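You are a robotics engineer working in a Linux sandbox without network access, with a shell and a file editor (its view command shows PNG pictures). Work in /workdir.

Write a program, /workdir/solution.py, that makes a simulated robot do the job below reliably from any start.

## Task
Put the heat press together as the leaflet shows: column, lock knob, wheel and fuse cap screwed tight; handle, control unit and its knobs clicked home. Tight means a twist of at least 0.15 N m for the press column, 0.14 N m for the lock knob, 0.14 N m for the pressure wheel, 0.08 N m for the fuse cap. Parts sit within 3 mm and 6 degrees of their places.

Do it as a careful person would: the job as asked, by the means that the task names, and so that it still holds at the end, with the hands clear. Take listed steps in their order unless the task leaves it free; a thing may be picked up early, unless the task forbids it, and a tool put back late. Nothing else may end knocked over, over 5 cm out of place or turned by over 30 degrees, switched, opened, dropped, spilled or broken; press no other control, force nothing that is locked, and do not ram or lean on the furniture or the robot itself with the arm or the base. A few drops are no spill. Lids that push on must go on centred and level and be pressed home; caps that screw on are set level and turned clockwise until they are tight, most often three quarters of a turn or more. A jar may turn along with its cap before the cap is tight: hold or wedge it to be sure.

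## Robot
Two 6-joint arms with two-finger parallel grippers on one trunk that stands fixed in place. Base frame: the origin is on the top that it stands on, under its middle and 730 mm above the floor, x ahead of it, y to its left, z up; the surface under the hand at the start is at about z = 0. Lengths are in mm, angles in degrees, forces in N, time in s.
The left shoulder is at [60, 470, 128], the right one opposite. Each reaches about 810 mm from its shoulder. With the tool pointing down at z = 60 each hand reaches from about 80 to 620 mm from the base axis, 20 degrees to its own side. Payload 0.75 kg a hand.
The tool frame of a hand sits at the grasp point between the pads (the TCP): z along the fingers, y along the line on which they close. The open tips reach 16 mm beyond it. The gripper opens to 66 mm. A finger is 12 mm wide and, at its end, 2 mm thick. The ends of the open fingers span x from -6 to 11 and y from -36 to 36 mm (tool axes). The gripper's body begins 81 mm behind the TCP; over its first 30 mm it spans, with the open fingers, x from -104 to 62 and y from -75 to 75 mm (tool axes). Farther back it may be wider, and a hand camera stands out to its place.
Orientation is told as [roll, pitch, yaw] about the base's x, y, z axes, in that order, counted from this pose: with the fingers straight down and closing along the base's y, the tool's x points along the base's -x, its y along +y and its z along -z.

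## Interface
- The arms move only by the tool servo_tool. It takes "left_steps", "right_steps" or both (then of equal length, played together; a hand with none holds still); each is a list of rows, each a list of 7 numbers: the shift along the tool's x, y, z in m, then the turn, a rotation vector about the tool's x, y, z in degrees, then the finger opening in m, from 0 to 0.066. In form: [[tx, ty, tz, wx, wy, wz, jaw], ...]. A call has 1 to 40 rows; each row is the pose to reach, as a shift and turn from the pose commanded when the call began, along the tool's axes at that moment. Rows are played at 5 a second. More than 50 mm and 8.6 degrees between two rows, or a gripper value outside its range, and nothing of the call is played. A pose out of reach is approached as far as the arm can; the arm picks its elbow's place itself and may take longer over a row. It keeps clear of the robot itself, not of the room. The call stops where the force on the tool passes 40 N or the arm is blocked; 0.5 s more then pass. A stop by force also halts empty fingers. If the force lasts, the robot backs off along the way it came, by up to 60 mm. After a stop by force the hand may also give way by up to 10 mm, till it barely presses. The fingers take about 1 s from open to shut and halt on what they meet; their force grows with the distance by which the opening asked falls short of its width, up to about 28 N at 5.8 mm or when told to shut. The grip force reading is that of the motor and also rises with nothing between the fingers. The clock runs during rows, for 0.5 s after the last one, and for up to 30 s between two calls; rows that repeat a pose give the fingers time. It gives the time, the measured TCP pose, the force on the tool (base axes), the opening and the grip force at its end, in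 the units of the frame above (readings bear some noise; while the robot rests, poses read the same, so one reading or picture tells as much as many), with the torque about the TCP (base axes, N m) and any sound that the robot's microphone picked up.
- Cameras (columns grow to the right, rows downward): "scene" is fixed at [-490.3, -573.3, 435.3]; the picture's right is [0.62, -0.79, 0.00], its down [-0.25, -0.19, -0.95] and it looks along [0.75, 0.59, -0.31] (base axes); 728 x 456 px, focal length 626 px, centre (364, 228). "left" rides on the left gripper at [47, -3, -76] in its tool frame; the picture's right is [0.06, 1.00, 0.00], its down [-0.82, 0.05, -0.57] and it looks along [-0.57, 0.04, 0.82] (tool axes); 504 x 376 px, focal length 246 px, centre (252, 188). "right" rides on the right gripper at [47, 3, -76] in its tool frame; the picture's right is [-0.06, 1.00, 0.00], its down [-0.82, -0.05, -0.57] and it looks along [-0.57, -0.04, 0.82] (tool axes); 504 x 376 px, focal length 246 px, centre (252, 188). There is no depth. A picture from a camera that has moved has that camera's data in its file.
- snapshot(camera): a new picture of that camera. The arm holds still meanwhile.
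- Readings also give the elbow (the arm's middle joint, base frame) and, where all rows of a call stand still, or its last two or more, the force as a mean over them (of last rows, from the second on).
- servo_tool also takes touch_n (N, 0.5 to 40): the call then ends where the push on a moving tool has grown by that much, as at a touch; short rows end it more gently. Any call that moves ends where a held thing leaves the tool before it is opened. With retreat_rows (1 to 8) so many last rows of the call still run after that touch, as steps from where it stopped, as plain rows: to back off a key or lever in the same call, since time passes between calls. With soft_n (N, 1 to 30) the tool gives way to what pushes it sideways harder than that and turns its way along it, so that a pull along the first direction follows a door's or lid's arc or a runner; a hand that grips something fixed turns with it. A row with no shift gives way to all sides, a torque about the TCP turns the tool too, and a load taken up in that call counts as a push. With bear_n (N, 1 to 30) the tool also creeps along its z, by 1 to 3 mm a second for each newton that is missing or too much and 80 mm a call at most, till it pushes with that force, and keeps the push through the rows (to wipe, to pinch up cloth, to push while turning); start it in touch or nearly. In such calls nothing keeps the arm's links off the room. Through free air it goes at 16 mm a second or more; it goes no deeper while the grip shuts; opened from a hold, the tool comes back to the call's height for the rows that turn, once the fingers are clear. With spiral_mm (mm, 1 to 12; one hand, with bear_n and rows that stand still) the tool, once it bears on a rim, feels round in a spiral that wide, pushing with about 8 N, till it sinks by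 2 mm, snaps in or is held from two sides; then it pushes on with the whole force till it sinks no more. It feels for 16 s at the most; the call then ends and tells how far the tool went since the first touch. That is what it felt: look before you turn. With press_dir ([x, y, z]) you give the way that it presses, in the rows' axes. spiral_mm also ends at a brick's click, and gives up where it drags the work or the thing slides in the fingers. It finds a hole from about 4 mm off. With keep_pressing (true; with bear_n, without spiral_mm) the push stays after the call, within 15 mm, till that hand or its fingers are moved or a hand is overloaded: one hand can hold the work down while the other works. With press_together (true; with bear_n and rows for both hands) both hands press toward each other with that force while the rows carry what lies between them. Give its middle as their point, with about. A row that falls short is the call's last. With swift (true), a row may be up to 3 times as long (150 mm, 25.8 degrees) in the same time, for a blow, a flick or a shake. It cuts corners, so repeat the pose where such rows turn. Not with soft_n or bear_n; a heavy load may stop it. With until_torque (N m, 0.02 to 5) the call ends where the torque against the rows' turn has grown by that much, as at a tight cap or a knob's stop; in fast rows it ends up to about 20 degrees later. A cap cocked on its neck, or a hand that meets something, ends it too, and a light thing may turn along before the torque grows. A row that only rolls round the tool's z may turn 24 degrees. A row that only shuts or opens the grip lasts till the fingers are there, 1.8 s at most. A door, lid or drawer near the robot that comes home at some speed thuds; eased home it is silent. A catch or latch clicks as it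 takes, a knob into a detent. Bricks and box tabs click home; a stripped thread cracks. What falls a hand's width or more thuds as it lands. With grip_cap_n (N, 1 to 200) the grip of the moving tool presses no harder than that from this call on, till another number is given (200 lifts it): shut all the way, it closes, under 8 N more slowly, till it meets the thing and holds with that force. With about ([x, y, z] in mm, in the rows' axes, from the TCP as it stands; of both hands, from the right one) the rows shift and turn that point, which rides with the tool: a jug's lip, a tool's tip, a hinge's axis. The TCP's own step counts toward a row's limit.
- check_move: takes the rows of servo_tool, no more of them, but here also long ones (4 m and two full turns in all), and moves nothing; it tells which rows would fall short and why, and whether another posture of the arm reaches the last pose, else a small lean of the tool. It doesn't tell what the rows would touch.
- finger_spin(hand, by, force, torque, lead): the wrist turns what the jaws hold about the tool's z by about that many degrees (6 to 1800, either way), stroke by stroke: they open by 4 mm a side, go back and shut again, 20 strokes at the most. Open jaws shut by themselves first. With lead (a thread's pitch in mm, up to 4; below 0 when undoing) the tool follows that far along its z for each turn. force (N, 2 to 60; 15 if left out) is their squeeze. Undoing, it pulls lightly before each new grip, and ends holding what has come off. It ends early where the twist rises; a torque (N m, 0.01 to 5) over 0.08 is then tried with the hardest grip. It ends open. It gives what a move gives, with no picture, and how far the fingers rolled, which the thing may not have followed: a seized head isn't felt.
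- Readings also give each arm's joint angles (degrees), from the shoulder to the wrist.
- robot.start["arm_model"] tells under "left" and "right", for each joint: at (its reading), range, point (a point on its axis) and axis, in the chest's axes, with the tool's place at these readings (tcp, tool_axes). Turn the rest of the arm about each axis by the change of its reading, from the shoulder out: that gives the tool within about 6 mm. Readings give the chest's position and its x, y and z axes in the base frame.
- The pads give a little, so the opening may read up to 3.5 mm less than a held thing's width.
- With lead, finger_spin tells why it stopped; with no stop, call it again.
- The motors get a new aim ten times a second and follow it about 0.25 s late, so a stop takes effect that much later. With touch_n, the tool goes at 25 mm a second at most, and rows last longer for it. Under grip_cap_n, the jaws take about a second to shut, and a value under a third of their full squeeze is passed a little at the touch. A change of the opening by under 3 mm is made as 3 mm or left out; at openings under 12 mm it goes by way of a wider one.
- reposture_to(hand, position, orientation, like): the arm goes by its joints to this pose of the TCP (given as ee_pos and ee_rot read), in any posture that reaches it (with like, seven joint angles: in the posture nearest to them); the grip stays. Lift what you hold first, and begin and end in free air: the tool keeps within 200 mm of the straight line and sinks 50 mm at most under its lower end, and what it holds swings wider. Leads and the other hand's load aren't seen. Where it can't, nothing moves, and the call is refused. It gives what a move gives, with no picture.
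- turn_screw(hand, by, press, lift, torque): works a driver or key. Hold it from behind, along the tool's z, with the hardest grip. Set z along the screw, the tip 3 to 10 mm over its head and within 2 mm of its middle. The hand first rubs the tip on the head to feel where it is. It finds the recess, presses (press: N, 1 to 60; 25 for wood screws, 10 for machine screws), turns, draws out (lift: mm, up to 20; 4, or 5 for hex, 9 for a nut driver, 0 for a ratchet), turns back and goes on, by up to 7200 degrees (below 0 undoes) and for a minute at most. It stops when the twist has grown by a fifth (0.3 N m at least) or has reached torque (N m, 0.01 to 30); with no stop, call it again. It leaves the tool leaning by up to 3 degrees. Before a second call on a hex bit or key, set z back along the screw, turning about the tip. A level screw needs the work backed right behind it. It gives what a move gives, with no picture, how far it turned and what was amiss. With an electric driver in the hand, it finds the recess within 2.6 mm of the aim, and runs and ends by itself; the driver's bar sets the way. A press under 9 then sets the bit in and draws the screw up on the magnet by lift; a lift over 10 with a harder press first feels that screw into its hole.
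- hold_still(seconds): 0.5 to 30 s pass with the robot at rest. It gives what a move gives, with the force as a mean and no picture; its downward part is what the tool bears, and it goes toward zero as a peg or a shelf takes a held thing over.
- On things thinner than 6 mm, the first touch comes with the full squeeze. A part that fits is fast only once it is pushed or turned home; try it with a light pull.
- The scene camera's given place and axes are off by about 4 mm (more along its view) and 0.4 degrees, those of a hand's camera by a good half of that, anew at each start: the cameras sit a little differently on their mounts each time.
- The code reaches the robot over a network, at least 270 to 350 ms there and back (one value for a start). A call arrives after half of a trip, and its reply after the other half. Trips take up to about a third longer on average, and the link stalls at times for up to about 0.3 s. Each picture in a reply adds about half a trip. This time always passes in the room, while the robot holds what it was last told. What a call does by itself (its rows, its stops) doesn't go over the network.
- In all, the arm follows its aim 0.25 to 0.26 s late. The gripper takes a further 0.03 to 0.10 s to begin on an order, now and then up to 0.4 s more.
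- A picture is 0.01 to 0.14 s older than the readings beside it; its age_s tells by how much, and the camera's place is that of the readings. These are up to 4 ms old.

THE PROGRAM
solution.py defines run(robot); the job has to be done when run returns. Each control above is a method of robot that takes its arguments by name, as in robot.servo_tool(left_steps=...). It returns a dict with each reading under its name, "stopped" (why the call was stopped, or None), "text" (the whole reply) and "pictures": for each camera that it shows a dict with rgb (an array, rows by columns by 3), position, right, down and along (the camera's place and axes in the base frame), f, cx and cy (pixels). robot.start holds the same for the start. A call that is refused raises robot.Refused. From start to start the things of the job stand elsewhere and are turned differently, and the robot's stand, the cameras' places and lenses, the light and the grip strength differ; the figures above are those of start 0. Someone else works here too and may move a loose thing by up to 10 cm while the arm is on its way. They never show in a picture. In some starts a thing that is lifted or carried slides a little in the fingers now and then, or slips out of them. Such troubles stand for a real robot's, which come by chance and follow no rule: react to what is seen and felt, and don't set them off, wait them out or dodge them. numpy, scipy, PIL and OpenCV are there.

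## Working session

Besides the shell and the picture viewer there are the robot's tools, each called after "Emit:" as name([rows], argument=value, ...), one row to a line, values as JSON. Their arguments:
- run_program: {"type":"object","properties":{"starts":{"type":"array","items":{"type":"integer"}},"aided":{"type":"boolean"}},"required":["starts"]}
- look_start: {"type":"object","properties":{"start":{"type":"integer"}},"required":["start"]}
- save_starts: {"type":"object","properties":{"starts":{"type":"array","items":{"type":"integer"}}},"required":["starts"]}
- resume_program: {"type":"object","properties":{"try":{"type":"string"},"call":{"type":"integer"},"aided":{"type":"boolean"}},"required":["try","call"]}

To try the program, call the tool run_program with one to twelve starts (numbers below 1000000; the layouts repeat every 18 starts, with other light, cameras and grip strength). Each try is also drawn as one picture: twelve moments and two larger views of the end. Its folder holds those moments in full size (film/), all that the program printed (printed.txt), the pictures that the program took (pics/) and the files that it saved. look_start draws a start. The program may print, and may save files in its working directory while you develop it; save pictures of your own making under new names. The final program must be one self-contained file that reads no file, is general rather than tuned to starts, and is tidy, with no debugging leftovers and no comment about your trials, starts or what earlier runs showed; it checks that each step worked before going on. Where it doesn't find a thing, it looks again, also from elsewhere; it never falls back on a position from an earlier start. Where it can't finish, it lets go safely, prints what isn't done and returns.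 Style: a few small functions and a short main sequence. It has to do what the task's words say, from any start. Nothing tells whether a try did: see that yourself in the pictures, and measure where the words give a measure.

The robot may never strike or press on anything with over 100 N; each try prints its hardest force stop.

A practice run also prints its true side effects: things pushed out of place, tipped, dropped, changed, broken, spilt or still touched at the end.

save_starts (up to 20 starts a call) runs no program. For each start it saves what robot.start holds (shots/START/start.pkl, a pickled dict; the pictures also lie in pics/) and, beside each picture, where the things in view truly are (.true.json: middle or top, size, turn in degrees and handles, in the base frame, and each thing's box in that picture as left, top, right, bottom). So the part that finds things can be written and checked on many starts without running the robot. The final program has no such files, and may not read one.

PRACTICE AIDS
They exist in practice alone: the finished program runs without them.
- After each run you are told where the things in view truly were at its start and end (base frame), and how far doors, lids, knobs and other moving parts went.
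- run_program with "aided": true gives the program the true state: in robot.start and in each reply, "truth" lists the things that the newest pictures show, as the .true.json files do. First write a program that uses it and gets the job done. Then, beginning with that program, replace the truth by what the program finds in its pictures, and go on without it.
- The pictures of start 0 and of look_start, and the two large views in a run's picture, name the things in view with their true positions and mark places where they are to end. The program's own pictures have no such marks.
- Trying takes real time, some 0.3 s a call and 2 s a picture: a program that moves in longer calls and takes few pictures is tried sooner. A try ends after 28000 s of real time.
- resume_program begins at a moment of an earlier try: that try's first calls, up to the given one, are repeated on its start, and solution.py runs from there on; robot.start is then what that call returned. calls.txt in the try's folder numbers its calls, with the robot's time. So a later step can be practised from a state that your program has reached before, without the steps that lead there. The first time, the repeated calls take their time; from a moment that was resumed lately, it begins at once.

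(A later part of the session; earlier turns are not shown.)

View /workdir/view/m.png

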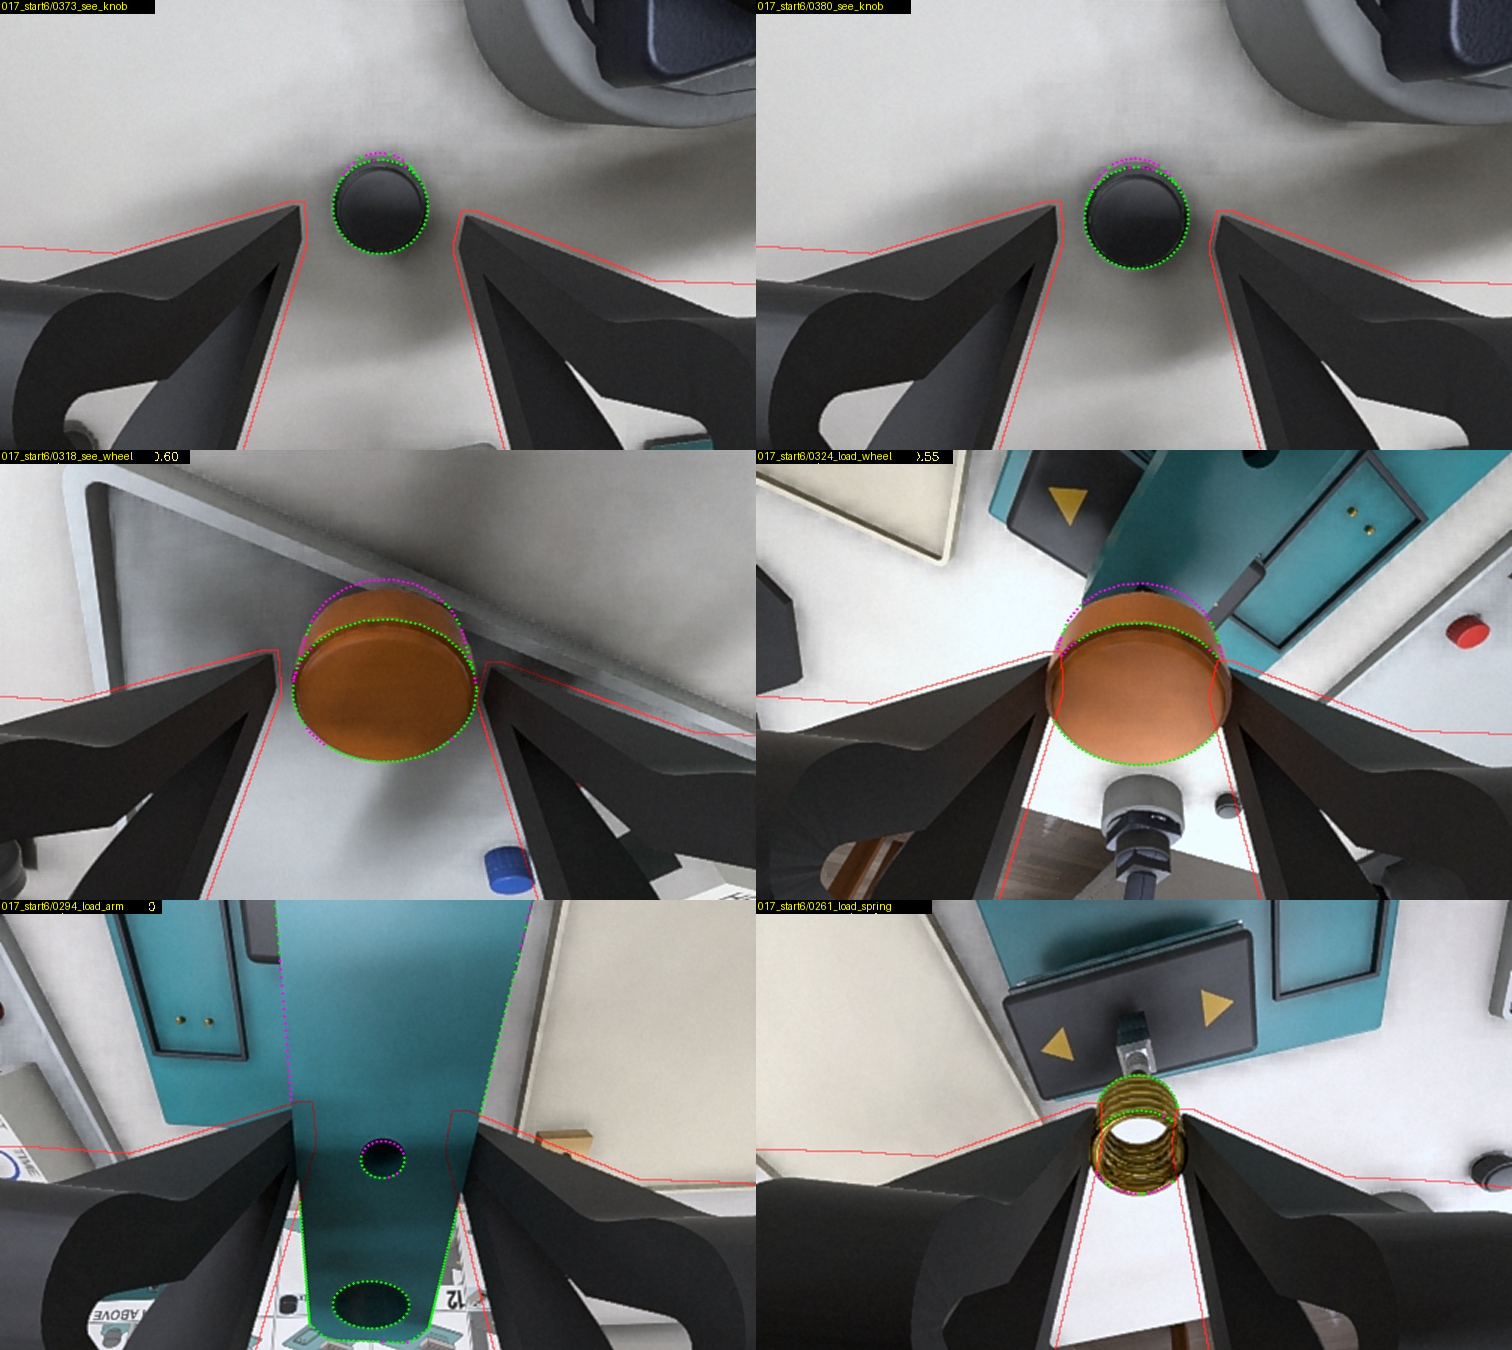

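```bash
cd /workdir; wc src/* dev/*.py; ls runs
```

```text
   124    506   3966 src/a_geom.py
    62    371   2757 src/b_shape.py
    81    611   4484 src/c_parts.py
   198   1207   9571 src/d_fit.py
   162    919   7979 src/e_hand.py
    75    407   3745 src/f_scene.py
   150    887   6803 src/g_plan.py
    40    192   1866 src/h_work.py
    33    110   1970 dev/aid.py
     7     45    605 dev/an.py
    46    156   2801 dev/an2.py
    13     71    848 dev/an3.py
    34    140   2408 dev/basefit.py
    50    197   3193 dev/bundle.py
    41    170   2828 dev/dimfit.py
    17     55    962 dev/e1.py
    15     57   1005 dev/e2.py
    27     76   1374 dev/e3.py
    29     81   1506 dev/e4.py
    25     72   1540 dev/e5.py
    18     69   1350 dev/e6.py
    21     81   1443 dev/e7.py
    48    196   3391 dev/e8.py
    11     28    601 dev/ex.py
    42    190   2850 dev/fingerfit.py
    86    351   5250 dev/hooks.py
    69    218   3584 dev/kin.py
   978   5451  46421 dev/lib.py
   671   3635  31188 dev/lib_old.py
    26    109   2543 dev/models.py
    19     61   1208 dev/mont.py
    16     58   1052 dev/plot.py
    10     24    707 dev/pnp.py
    13     42    787 dev/rect.py
    14     42    683 dev/show.py
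     6     16    204 dev/truth.py
   115    326   7112 dev/vis.py
  3392  17227 172585 total
002_start1
003_start0
004_start2
005_start13
006_start12
006_start2
007_start8
008_start13
008_start2
008_start8
009_start8
010_start8
011_start6
012_start6
013_start6
014_start6
015_start6
016_start6
017_start6
```

```bash
cd /workdir; cat src/a_geom.py src/b_shape.py src/c_parts.py
```

```text
"""Puts the heat press together in the order of its leaflet.

Lengths are in mm and angles in degrees; a pose is a 4 x 4 matrix. Every part is found in the
hand cameras' pictures by fitting its outline, and the same fits correct the arms' readings.
"""
from dataclasses import dataclass, field
from itertools import groupby, product

import cv2
import numpy as np
from scipy.spatial.transform import Rotation

# ---------------------------------------------------------------- poses

RAD = np.pi / 180
UP = np.array([0., 0., 1.])
norm = np.linalg.norm


def rotation(vector):
    return cv2.Rodrigues(np.asarray(vector, float) * RAD)[0]


def rotation_vector(matrix):
    return Rotation.from_matrix(matrix[:3, :3]).as_rotvec(degrees=True)


def pose(place=(0, 0, 0), axes=np.eye(3)):
    result = np.eye(4)
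    result[:3, :3], result[:3, 3] = axes, place
    return result


def shift(x=0., y=0., z=0.):
    return pose((x, y, z))


def turn(x=0., y=0., z=0.):
    return pose(axes=rotation((x, y, z)))


def inverse(frame):
    return pose(-frame[:3, :3].T @ frame[:3, 3], frame[:3, :3].T)


def apply(frame, points):
    return np.asarray(points) @ frame[:3, :3].T + frame[:3, 3]


def from_twist(twist):
    return pose(twist[:3], rotation(twist[3:]))


def to_twist(frame):
    return np.r_[frame[:3, 3], rotation_vector(frame)]


def unit(vectors):
    return vectors / (norm(vectors, axis=-1, keepdims=True) + 1e-12)


def heading(vector):
    return np.arctan2(vector[1], vector[0]) / RAD


def angle_between(a, b):
    return np.arccos(np.clip(unit(a) @ unit(b), -1, 1)) / RAD


def spread(sigmas, frame=np.eye(4)):
    """Covariance of a twist of the frame, from deviations along and about the outer axes."""
    axes = np.kron(np.eye(2), frame[:3, :3])
    return axes.T @ np.diag(np.square(sigmas, dtype=float)) @ axes


# ---------------------------------------------------------------- kinematics

UPPER_ARM, UPPER_ARM_BEND, FOREARM, WRIST_TO_TCP = 305.85, 11.23, 300., 199.8
# The joints are kept off their stops, the straight elbow and the straight wrist.
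JOINT_RANGE = np.array([[-170, -100, 20, -120, 8, -173], [170, 68, 176, 120, 125, 173]])
SIGN = {"left": -1, "right": 1}
SHOULDER = {side: np.array([60., -470. * sign, 128.]) for side, sign in SIGN.items()}
TOOL_DOWN = turn(y=180)


def joint_frames(side, q):
    """The frames behind the six joints, and the tool's."""
    sign = SIGN[side]
    waist = pose(SHOULDER[side]) @ turn(z=sign * q[0])
    upper = waist @ turn(y=q[1] + UPPER_ARM_BEND)
    fore = upper @ shift(z=UPPER_ARM) @ turn(y=q[2] - UPPER_ARM_BEND)
    roll = fore @ shift(z=FOREARM) @ turn(z=sign * q[3])
    pitch = roll @ turn(y=q[4])
    spin = pitch @ turn(z=sign * q[5])
    return np.array([waist, upper, fore, roll, pitch, spin, spin @ shift(z=WRIST_TO_TCP)])


def joint_angles(side, tool):
    """The elbow-up posture for a tool pose; the elbow comes out straight if it is too far."""
    wrist = tool[:3, 3] - WRIST_TO_TCP * tool[:3, 2] - SHOULDER[side]
    span = norm(wrist)
    lean = np.arctan2(np.hypot(*wrist[:2]), wrist[2]) / RAD
    lift, drop = (np.arccos(min((a * a + span * span - b * b) / (2 * a * span), 1)) / RAD
                  for a, b in ((UPPER_ARM, FOREARM), (FOREARM, UPPER_ARM)))
    m = (rotation(UP * heading(wrist)) @ rotation((0, lean + drop, 0))).T @ tool[:3, :3]
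    sign = SIGN[side]
    return np.array([sign * heading(wrist), lean - lift - UPPER_ARM_BEND,
                     lift + drop + UPPER_ARM_BEND, sign * heading(m[:, 2]),
                     np.arccos(min(m[2, 2], 1)) / RAD, sign * heading((-m[2, 0], m[2, 1]))])


def within_range(q, margin=0):
    return bool(np.all(q > JOINT_RANGE[0] + margin) and np.all(q < JOINT_RANGE[1] - margin))


def comfortable(q):
    return within_range(q, 7)


def read_pose(reply, side):
    axes = Rotation.from_euler("xyz", reply[side + "_ee_rot"], degrees=True).as_matrix()
    return pose(reply[side + "_ee_pos"], axes) @ TOOL_DOWN


# ---------------------------------------------------------------- shapes

COLOURS = {"pale": (190, 190, 190), "teal": (50, 135, 142), "black": (50, 50, 53),
           "hole": (20, 35, 38), "red": (190, 68, 60), "blue": (55, 92, 180),
           "orange": (225, 135, 55), "gold": (160, 130, 45), "wood": (185, 148, 100),
           "yellow": (225, 185, 70), "metal": (170, 170, 175), "white": (215, 212, 205)}
CIRCLE = 1.005 * np.array([(np.cos(a), np.sin(a)) for a in np.arange(24) * np.pi / 12]) / 2
SQUARE = np.array([(1, 1), (-1, 1), (-1, -1), (1, -1)]) / 2


@dataclass
class Solid:
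    """A convex solid between a lower and an upper outline."""
    colour: str
    lower: np.ndarray
    upper: np.ndarray

    def __post_init__(self):
        lower, upper, count = self.lower, self.upper, len(self.lower)
        next_lower, next_upper = np.roll(lower, -1, 0), np.roll(upper, -1, 0)
        sides = unit(np.cross(next_lower - lower, upper - lower))
        self.normals = np.vstack([sides, UP, -UP])
        self.offsets = np.r_[(sides * lower).sum(1), upper[0, 2], -lower[0, 2]]
        self.corners = np.vstack([lower, upper])
        self.centre = self.corners.mean(0)
        self.radius = norm(self.corners - self.centre, axis=1).max()
        up, sharp = np.tile(UP, (count, 1)), np.ones(count)
        # An edge is its two ends, the normals of its two faces and whether it is a crease.
        self.edges = np.c_[upper, next_upper, sides, up, sharp]
        if upper[0, 2] - lower[0, 2] > .5:
            self.edges = np.vstack([
                self.edges, np.c_[lower, next_lower, sides, -up, sharp],
                np.c_[lower, upper, sides, np.roll(sides, 1, 0), sharp * (count == 4)]])


def prism(colour, outline, z0, z1, at=(0, 0), top=None):
    rings = (outline, z0), (outline if top is None else top, z1)
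    return Solid(colour, *(np.c_[np.add(ring, at), np.full(len(ring), z)] for ring, z in rings))


def box(colour, length, width, z0, z1, at=(0, 0)):
    return prism(colour, SQUARE * (length, width), z0, z1, at)


def drum(colour, diameter, z0, z1, at=(0, 0), top=None):
    return prism(colour, CIRCLE * diameter, z0, z1, at, CIRCLE * (top or diameter))


def rim(colour, length, width, wall, z0, z1, at=(0, 0)):
    x, y = at
    return [solid for k in (-.5, .5) for solid in (
        box(colour, wall, width, z0, z1, (x + k * (length - wall), y)),
        box(colour, length, wall, z0, z1, (x, y + k * (width - wall))))]


def finger(side, opening):
    def outline(x0, x1, y0, y1):
        return (np.array([(x1, y1), (x0, y1), (x0, y0), (x1, y0)]) * (1, side))[::side]
    return prism("black", outline(-14.4, 17.4, 3.87, 19.2), -25, 14.25, (0, side * opening / 2),
                 top=outline(-.3, 9.7, -.06, 1.46))


# ---------------------------------------------------------------- the kit

@dataclass(eq=False)
class Part:
    """A part stands on z = 0 of its own frame and is gripped across its y."""
    name: str
    shape: list
    carrier: "Part" = None      # the part that gives it its place
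    seat: np.ndarray = None     # that place, in the carrier's frame
    travel: float = 0.          # how far above the seat it meets the carrier
    width: float = 0.           # between the fingers
    hold: float = 0.            # height of the grip
    turns: int = 24             # in how many ways round its z it looks the same
    twist: float = 0.           # N m that make it tight, if it is screwed
    clicks: bool = False
    stand: tuple = ()           # the wooden block that it comes in

    def __post_init__(self):
        self.corners = np.vstack([solid.corners for solid in self.shape])
        self.height, self.round = self.corners[:, 2].max(), self.turns > 4


def dial(colour, x):
    return [drum(colour, 30.9, 46.6, 46.65, (x, 0)), drum("white", 25.1, 46.6, 46.7, (x, 0)),
            drum("metal", 5.9, 46.6, 56.5, (x, 0))]


ARM_OUTLINE = np.array([(75, 14.2), (66, 20), (-66, 20), (-75, 14.2)])
ARROW = np.array([(46.7, 0), (32.4, 8.2), (32.4, -8.2)])
BOSS, POST, SOCKET = (-40, 65), (-40, -45), (78.6, -10)

BASE = Part("base", [
    box("teal", 239.1, 209.2, 6.5, 12.4), drum("teal", 41.8, 12.4, 44.4, BOSS),
    drum("hole", 14.7, 44.4, 44.45, BOSS), box("teal", 69.2, 39.3, 12.4, 42.5, POST),
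    box("metal", 49, 22.4, 42.5, 48.2, POST), *rim("black", 63.2, 117.5, 3, 12.4, 20, SOCKET)],
    turns=1)
COLUMN = Part("press column", [
    drum("metal", 14, 0, 12), drum("metal", 23.7, 12, 114), drum("metal", 23.7, 114, 118, top=8),
    drum("metal", 7.8, 118, 131.2)],
    BASE, shift(*BOSS, 33.4), 11, 24, 100, twist=.15, stand=(box("wood", 40.3, 40.3, -2, 11.8),))
TUBE = Part("spacer tube", [drum("black", 34.9, .5, 78.5), drum("hole", 24.7, 78.5, 78.55)],
            COLUMN, shift(z=11.6), 121, 35, 62)
PLATEN = Part("lower platen", [box("metal", 119, 55.4, .5, 18.5)],
              BASE, shift(*POST, 40.6), 8.5, 56, 11, turns=2)
PAD = Part("silicone pad", [box("red", 112.9, 48.9, .7, 10.8)],
           PLATEN, shift(z=15.5), 3.5, 49, 12, turns=2)
HEAD = Part("heater head", [
    box("black", 114, 53.9, .7, 4), box("black", 111.7, 50.2, 4, 29), box("metal", 12, 12, 29, 82),
    drum("metal", 7, 82, 96.7), prism("yellow", ARROW, 29, 29.05), prism("yellow", -ARROW, 29, 29.05)],
    BASE, shift(*POST, 68), 0, 12, 66, turns=2)
SPRING = Part("coil spring", [drum("gold", 23.9, .7, 23)], HEAD, shift(z=29), 68, 24, 14)
ARM = Part("press arm", [
    prism("teal", np.vstack([ARM_OUTLINE, -ARM_OUTLINE]), .5, 26), drum("hole", 10.1, 26, 26.05),
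    drum("hole", 24.3, 26, 26.05, (55, 0)), box("hole", 12.4, 12.4, 26, 26.05, (-55, 0))],
    BASE, shift(-40, 10, 124) @ turn(z=90), 42, 40, 14, turns=1)
WHEEL = Part("pressure wheel", [drum("orange", 45.2, .7, 20.5)],
             ARM, shift(-55, 0, 26), 16, 46, 15, twist=.14)
LOCK = Part("lock knob", [drum("black", 31.3, .7, 21)], ARM, shift(55, 0, 26), 16, 32, 15, twist=.14)
ROD = Part("handle rod", [drum("metal", 9.8, 0, 84.5)], ARM, shift(z=6), 20, 10, 66, clicks=True,
           stand=(box("wood", 30.2, 30.2, 0, 20.4),))
GRIP = Part("handle grip", [
    drum("black", 23.5, 0, 20), drum("black", 23.5, 20, 40, top=26.6),
    drum("black", 26.6, 40, 45.6, top=19), drum("hole", 10.5, -.05, 0)],
    ROD, shift(z=65), 20, 25, 30, clicks=True)
UNIT = Part("control unit", [
    box("white", 110.4, 56.3, .5, 46.6), *dial("red", -36), *dial("blue", 2),
    drum("gold", 13.4, 46.6, 52, (38.1, 0)), drum("hole", 7.8, 52, 52.05, (38.1, 0))],
    BASE, shift(*SOCKET, 13) @ turn(z=90), 8, 56, 32, turns=1, clicks=True)
FUSE = Part("fuse", [drum("metal", 6, 0, 32)], UNIT, shift(38.1, 0, 24), 28, 6, 29,
            stand=(box("wood", 24.2, 24.2, 0, 12.4),))
TIME_KNOB = Part("time knob", [drum("blue", 21.5, .6, 15.4)], UNIT, shift(2, 0, 47), 10, 22, 11,
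                 clicks=True)
HEAT_KNOB = Part("heat knob", [drum("red", 21.5, .6, 15.4)], UNIT, shift(-36, 0, 47), 10, 22, 11,
                 clicks=True)
CAP = Part("fuse cap", [drum("black", 20.4, .6, 13.4)], UNIT, shift(38.1, 0, 47), 10, 21, 10.5,
           twist=.08)
LEAFLET_ORDER = [COLUMN, TUBE, PLATEN, PAD, HEAD, SPRING, ARM, WHEEL, LOCK, ROD, GRIP, UNIT, FUSE,
                 TIME_KNOB, HEAT_KNOB, CAP]
PARTS = [BASE, *LEAFLET_ORDER]
```

```bash
cd /workdir; cat src/d_fit.py src/e_hand.py
```

```text
# ---------------------------------------------------------------- fitting outlines to pictures

def tint(rgb):
    """Log brightness and two hues, which shade hardly changes."""
    rgb = np.asarray(rgb, np.float32)
    total = np.maximum(rgb.sum(-1), 0) + 40
    return np.stack([.35 * np.log(total), 2 * (rgb[..., 0] - rgb[..., 1]) / total,
                     2 * (rgb[..., 2] - rgb[..., 1]) / total], -1)


TINTS = tint(list(COLOURS.values()))


def white_balanced(rgb):
    pixels = rgb[::3, ::3].reshape(-1, 3).astype(float)
    low, high = pixels.min(1), pixels.max(1)
    greys = pixels[(low > 70) & (high < 250) & (low > .68 * high)]
    cast = np.median(greys / greys.mean(1, keepdims=True), 0) if len(greys) > 50 else 1
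    return (rgb / cast).astype(np.float32)


class View:
    """A hand camera's picture with the posture in which it was taken."""

    def __init__(self, hand, picture, q):
        self.hand, self.q, self.opening = hand, q, hand.width
        self.image = white_balanced(picture["rgb"])
        self.focal, self.centre = picture["f"], np.array([picture["cx"], picture["cy"]]) - .5
        self.hidden = self.finger_mask()

    @property
    def tool(self):
        return self.hand.frames(self.q)[-1]

    @property
    def camera(self):
        return self.tool @ self.hand.mount

    def pixels(self, points):
        return self.centre + self.focal * points[..., :2] / np.maximum(points[..., 2:], 1)

    def rays(self, pixels):
        return unit(np.c_[(pixels - self.centre) / self.focal, np.ones(len(pixels))])

    def shows(self, pixels):
        size = np.array(self.hidden.shape[::-1])
        u, v = np.clip(pixels.round(), 0, size - 1).astype(int).T
        return (pixels > 3).all(1) & (pixels < size - 4).all(1) & (self.hidden[v, u] == 0)

    def finger_mask(self):
        blade = [(-.3, 0, 14.3), (9.7, 0, 14.3), (9.7, 1.5, 14.3), (20.5, 26, -40),
                 (-26, 7, -58), (-26, 60, -58), (20, 40, -55)]
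        knuckle = [(19, 12, -29), (21, 17, -33), (22, 30, -33), (22, 50, -35), (10, 8, -55),
                   (20, 50, -55)]
        mask = np.zeros(self.image.shape[:2], np.uint8)
        for corners, side in product((blade, knuckle), (1, -1)):
            corners = np.add(corners, (0, self.opening / 2, 0)) * (1, side, 1)
            outline = self.pixels(apply(inverse(self.hand.mount), corners))
            cv2.fillConvexPoly(mask, cv2.convexHull(outline.round().astype(np.int32)), 1)
        return cv2.dilate(mask, np.ones((7, 7), np.uint8))


def cast_rays(scene, rays):
    """Distance and colour of what each ray meets first; the scene is in the camera's frame."""
    depth, colour = np.full(len(rays), np.inf), np.zeros(len(rays), int)
    for shape, frame in scene:
        eye, along = inverse(frame)[:3, 3], rays @ frame[:3, :3]
        for solid in shape:
            offset = solid.centre - eye
            near = np.flatnonzero(offset @ offset - (along @ offset) ** 2 < solid.radius ** 2)
            slope = along[near] @ solid.normals.T + 1e-12
            cut = (solid.offsets - solid.normals @ eye) / slope
            entry = np.where(slope < 0, cut, -np.inf).max(1)
            hit = (entry < np.where(slope > 0, cut, np.inf).min(1)) & (entry > 0) \
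                & (entry < depth[near])
            depth[near[hit]], colour[near[hit]] = entry[hit], list(COLOURS).index(solid.colour)
    return depth, colour


@dataclass
class Outline:
    """Points on a shape's visible edges, their normals in the picture and the step in tint there."""
    points: np.ndarray
    pixels: np.ndarray
    normals: np.ndarray
    steps: np.ndarray
    border: np.ndarray


def visible_outline(view, shape, frame, others, gap=3):
    edges = np.vstack([solid.edges for solid in shape])
    to_eye = inverse(frame)[:3, 3] - (edges[:, :3] + edges[:, 3:6]) / 2
    first, second = ((edges[:, k:k + 3] * to_eye).sum(1) > 0 for k in (6, 9))
    drawn = (first != second) | (first & second & (edges[:, 12] > 0))
    span = edges[:, 3:6] - edges[:, :3]
    length = norm(np.cross(span, to_eye), axis=1) / (to_eye ** 2).sum(1) * view.focal / gap * drawn
    ends = np.cumsum(length)
    marks = np.arange(.5, ends[-1])
    edge = np.searchsorted(ends, marks)
    points = edges[edge, 3:6] - ((ends[edge] - marks) / length[edge])[:, None] * span[edge]
    seen = apply(frame, points)
    keep = (seen[:, 2] > 15) & view.shows(view.pixels(seen))
    points, seen, edge = points[keep], seen[keep], edge[keep]
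    pixels = view.pixels(seen)
    normals = unit(view.pixels(apply(frame, points + 1e-3 * span[edge])) - pixels)[:, ::-1] * (1, -1)
    rays = view.rays(np.vstack([pixels, pixels - .7 * normals, pixels + .7 * normals]))
    depth, colour = (a.reshape(3, -1) for a in cast_rays([(shape, frame), *others], rays))
    keep = depth[0] > norm(seen, axis=1) - .6
    return Outline(points[keep], pixels[keep], normals[keep],
                   (TINTS[colour[2]] - TINTS[colour[1]])[keep], (colour[1] != colour[2])[keep])


def edge_scores(outline, change):
    """From 0 to 1, how well changes of tint (points x places x 3) match the outline's edges."""
    size = norm(outline.steps, axis=1)[:, None]
    coloured = (change * outline.steps[:, None]).sum(2) / (size ** 2 + 1e-6)
    plain = np.where(outline.border, .7, .35)[:, None] * np.tanh(norm(change, axis=2) / .08)
    return np.where(size > .15, np.tanh(2.5 * np.maximum(coloured, 0)), plain)


def sample(image, pixels):
    return cv2.remap(image, pixels.astype(np.float32), None, cv2.INTER_LINEAR,
                     borderMode=cv2.BORDER_REPLICATE)


def best_slide(view, outline, reach):
    """The shift in the picture that lays the outline best on the edges there."""
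    stride = max(reach / 16, 1)
    steps = np.arange(-reach, reach + .1, stride)
    slides = np.stack(np.meshgrid(steps, steps), -1).reshape(-1, 2)
    tints = tint(cv2.GaussianBlur(view.image, (0, 0), .7))
    places, across = outline.pixels[:, None] + slides, outline.normals[:, None] * (.7 + .6 * stride)
    scores = edge_scores(outline, sample(tints, places + across) - sample(tints, places - across))
    scores = np.where(sample(view.hidden, places) > 0, .2, scores).mean(0)
    return slides[np.argmax(scores * (1 - .15 * (slides ** 2).sum(1) / reach ** 2))]


def nearest_edges(view, outline, reach):
    """For each outline point the best edge across it: its distance in pixels and its score."""
    steps = np.arange(-reach - 1.5, reach + 1.6, .5)
    places = outline.pixels[:, None] + outline.normals[:, None] * steps[:, None]
    along = outline.normals[:, None, ::-1] * (1, -1)
    profile = sum(sample(view.image, places + k * along) for k in (-1, 0, 1)) / 3
    profile = cv2.GaussianBlur(profile, (5, 1), 1)
    contrast, tints = norm(profile[:, 4:] - profile[:, :-4], axis=2), tint(profile)
    before, here, after = contrast[:, :-2], contrast[:, 1:-1], contrast[:, 2:]
    scores = edge_scores(outline, tints[:, 6:] - tints[:, :-6])
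    scores *= (here >= before) & (here > after) & (sample(view.hidden, places)[:, 3:-3] == 0)
    peaks = steps[3:-3] + .25 * (before - after) / np.minimum(before - 2 * here + after, -1e-6)
    best = np.arange(len(scores)), np.argmax(scores * np.exp(-.4 * (steps[3:-3] / reach) ** 2), 1)
    return np.clip(peaks[best], -reach - 1, reach + 1), scores[best]


def pixel_jacobian(view, frame, points, directions):
    """How far the points move in the picture along the directions with a twist of the frame."""
    seen = apply(frame, points)
    slope = np.c_[directions, -(directions * seen[:, :2]).sum(1) / seen[:, 2]]
    slope = (slope * view.focal / seen[:, 2:]) @ frame[:3, :3]
    return np.c_[slope, np.cross(points, slope) * RAD]


@dataclass
class Fit:
    """A fitted pose, what the picture tells about its twist, and the share of edges found."""
    pose: np.ndarray
    information: np.ndarray
    quality: float = 0.
    count: int = 0


def fit(view, shape, guess, covariance, others=()):
    """Moves a shape from the guess, as far as the covariance allows, onto the picture's edges."""
    to_camera = inverse(view.camera)
    others = [(other, to_camera @ frame) for other, frame in others]
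    start, prior, twist = to_camera @ guess, np.linalg.inv(covariance), np.zeros(6)
    for reach in (None, 8, 5, 3, 2, 1.5):
        frame = start @ from_twist(twist)
        outline = visible_outline(view, shape, frame, others)
        if len(outline.points) < 8:
            return Fit(guess, np.zeros((6, 6)))
        jacobian = pixel_jacobian(view, frame, outline.points, outline.normals)
        doubt = 1.5 + 2.5 * np.sqrt(((jacobian @ covariance) * jacobian).sum(1).mean())
        if reach is None:
            slide = best_slide(view, outline, min(doubt, 45))
            gaps, scores, reach = outline.normals @ slide, np.ones(len(jacobian)), 100
        else:
            reach = min(reach, np.ceil(doubt))
            gaps, scores = nearest_edges(view, outline, reach)
        step = np.zeros(6)
        for scale in np.maximum(reach * np.array([.6, .4, .25, .2]), .45):
            weights = scores ** 2 / (1 + ((gaps - jacobian @ step) / scale) ** 2) / min(scale, 1) / 2
            information = jacobian.T @ (jacobian * weights[:, None])
            step = np.linalg.solve(information + prior, jacobian.T @ (weights * gaps) - prior @ twist)
        twist = to_twist(from_twist(twist) @ from_twist(step))
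    found = ((np.abs(gaps - jacobian @ step) < 1) & (scores > .25))[outline.border]
    return Fit(guess @ from_twist(twist), information, found.sum() / (len(found) + 1), len(found))


# ---------------------------------------------------------------- the hands

# An arm's errors: six joint offsets, then the twists of its shoulder and of its camera's mount.
ERROR_SIGMAS = np.array([.6, .6, .6, 3, 2, 3, 4, 4, 3, .6, .6, .3, 1.6, 1.6, 2.2, .2, .2, .2])
# By how much friction keeps each joint behind its command.
JOINT_LAG = np.array([.15, .4, .2, .18, .3, .25])


class Trouble(Exception):
    """A step did not go as planned."""


def picture_pose(picture):
    u, _, v = np.linalg.svd(np.column_stack([picture[k] for k in ("right", "down", "along")]))
    return pose(picture["position"], u @ v)


class Hand:
    """One arm, steered by its joints. Poses that it takes and gives are true ones, not readings."""

    def __init__(self, robot, side):
        self.robot, self.side, self.jaw, self.command = robot, side, 66., None
        self.errors, self.heard = np.zeros(18), ""
        self.load, self.grasp, self.weight = None, None, 0.
        self.given_mount = inverse(read_pose(robot.start, side)) \
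            @ picture_pose(robot.start["pictures"][side])
        self.read(robot.start)

    @property
    def mount(self):
        return self.given_mount @ from_twist(self.errors[12:])

    @property
    def footing(self):
        return pose(SHOULDER[self.side]) @ from_twist(self.errors[6:12]) @ pose(-SHOULDER[self.side])

    @property
    def tool(self):
        return self.frames(self.q)[-1]

    def frames(self, q):
        return self.footing @ joint_frames(self.side, q + self.errors[:6])

    def posture(self, tool):
        return joint_angles(self.side, inverse(self.footing) @ tool) - self.errors[:6]

    def error_jacobian(self, q, frame):
        """The twist of a frame that rides on the camera, for a unit of each of the arm's errors."""
        frames, sign, zero = self.frames(q), SIGN[self.side], np.zeros((3, 3))
        camera = frames[-1] @ self.mount
        joints = [sign * frames[k, :3, 2] if k in (0, 3, 5) else frames[k, :3, 1] for k in range(6)]
        axes = np.vstack([joints, zero, np.eye(3), zero, camera[:3, :3].T])
        pivots = np.vstack([frames[:6, :3, 3], [frames[0, :3, 3]] * 6, [camera[:3, 3]] * 6])
        slides = np.vstack([zero, zero, np.eye(3), zero, camera[:3, :3].T, zero])
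        slides += np.cross(axes, frame[:3, 3] - pivots) * RAD
        return np.c_[slides @ frame[:3, :3], axes @ frame[:3, :3]].T

    def read(self, reply):
        self.q = joint_angles(self.side, read_pose(reply, self.side))
        self.width = reply[self.side + "_width"]
        self.force = np.array(reply[self.side + "_wrist_force"])
        self.torque = np.array(reply[self.side + "_torque"])
        self.heard += reply["text"]

    def look(self):
        picture = self.robot.snapshot(camera=self.side)["pictures"][self.side]
        self.q = joint_angles(self.side, picture_pose(picture) @ inverse(self.given_mount))
        return View(self, picture, self.q)

    def sag(self, q):
        """How far the weight of the arm and of its load turns the joints beyond their command."""
        upper, fore = np.sin((q[1] + UPPER_ARM_BEND) * RAD), np.sin((q[1] + q[2]) * RAD)
        return np.array([0, 1.1 * upper + .65 * fore + .066 * self.weight * (upper + fore),
                         (.42 + .076 * self.weight) * fore, 0, 0, 0])

    def aim(self, q, motion):
        """The command under which the joints come to rest at q, moving in the given directions."""
        sag = self.sag(q)
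        return q - sag + (JOINT_LAG + .5 * np.abs(sag)) * np.sign(motion)

    def take_command(self):
        """Makes the commanded pose known by commanding the present one anew."""
        self.command = self.aim(self.q, 0)
        tool = joint_frames(self.side, self.command)[-1]
        angles = Rotation.from_matrix((tool @ TOOL_DOWN)[:3, :3]).as_euler("xyz", degrees=True)
        self.read(self.robot.reposture_to(hand=self.side, position=tool[:3, 3].tolist(),
                                          orientation=angles.tolist()))

    def play(self, commands, **options):
        """Plays joint commands, split into rows that are short enough. Tells why it stopped."""
        rows = [self.command]
        for command in commands:
            rows += self.between(rows[-1], command, 48) or [command]
        for first in range(1, len(rows), 40):
            back = inverse(joint_frames(self.side, self.command)[-1])
            twists = [to_twist(back @ joint_frames(self.side, q)[-1]) for q in rows[first:first + 40]]
            steps = [np.r_[t[:3] / 1000, t[3:], self.jaw / 1000].tolist() for t in twists]
            reply = self.robot.servo_tool(**{self.side + "_steps": steps}, **options)
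            self.read(reply)
            if reply["stopped"] or "out of reach" in reply["text"]:
                self.take_command()
                return reply["stopped"] or "out of reach"
            self.command = rows[first + len(steps) - 1]
        played(self, rows)  #D
        return None

    def follow(self, postures, rest=1, **options):
        """Moves through the postures, first taking up each joint's friction."""
        path = np.array([self.q, *postures])
        motions = np.diff(path, axis=0) * (np.ptp(path, axis=0) > .03)
        commands = [self.aim(q, motion) for q, motion in zip(path, [motions[0], *motions])]
        return self.play(commands + commands[-1:] * rest, **options)

    def line(self, tool, pace=25., **options):
        """Moves the tool in a straight line, by pace mm a row."""
        start = self.tool
        twist = to_twist(inverse(start) @ tool)
        count = int(max(norm(twist[:3]) / pace, norm(twist[3:]) / 7)) + 1
        return self.follow([self.posture(start @ from_twist(twist * k / count))
                            for k in range(1, count + 1)], **options)

    def between(self, start, goal, pace=42.):
        """Postures a row apart that turn all joints evenly from the start to the goal."""
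        frames = [joint_frames(self.side, q)[-1] for q in np.linspace(start, goal, 5)]
        steps = 4 * np.array([to_twist(inverse(a) @ b) for a, b in zip(frames, frames[1:])])
        degrees = pace / (2.2 if np.array_equal(start[:5], goal[:5]) else 5.8)
        count = max(norm(steps[:, :3], axis=1).max() / pace, norm(steps[:, 3:], axis=1).max() / degrees)
        return list(np.linspace(start, goal, int(np.ceil(count)) + 1)[1:])

    def settle(self, target, point, tolerance=.35):
        """Nudges the wrist till a point of the tool lies straight above or below the target."""
        for _ in range(7):
            miss = (apply(self.tool, point) - target)[:2]
            settling(miss, _, tolerance)  #D
            if norm(miss) < tolerance:
                return
            levers = self.levers(point)[:, :2]
            eager = levers * np.array([.2, .02, .1, .1, .1, 0] if norm(miss) > 1.5
                                      else [.002, 0, .002, 1, 1, 0])[:, None]
            motion = eager @ np.linalg.solve(levers.T @ eager, -miss)
            motion *= np.abs(motion) * norm(levers, axis=1) > .15
            goal = self.q + motion
            if self.play([self.aim(goal, motion)] * 4 + [self.aim(goal, 0)]):
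                return

    def levers(self, point):
        """How far a point of the tool moves for a degree of each joint."""
        here = apply(self.tool, point)
        return np.array([apply(self.frames(self.q + step)[-1], point) - here
                         for step in np.eye(6) / 10]) * 10

    def dip(self, depth):
        """Lowers the tool by the shoulder alone, so that the other joints stay just as they are."""
        motion = np.eye(6)[1] * -depth / self.levers(np.zeros(3))[1, 2]
        shares = np.r_[np.linspace(0, 1, 3 + int(abs(depth) / 2)), 1]
        self.play([self.aim(self.q + share * motion, motion) for share in shares])

    def set_jaw(self, opening, **options):
        self.jaw = float(np.clip(opening, 0, 66))
        self.play([self.aim(self.q, 0)] * 5, **options)
```

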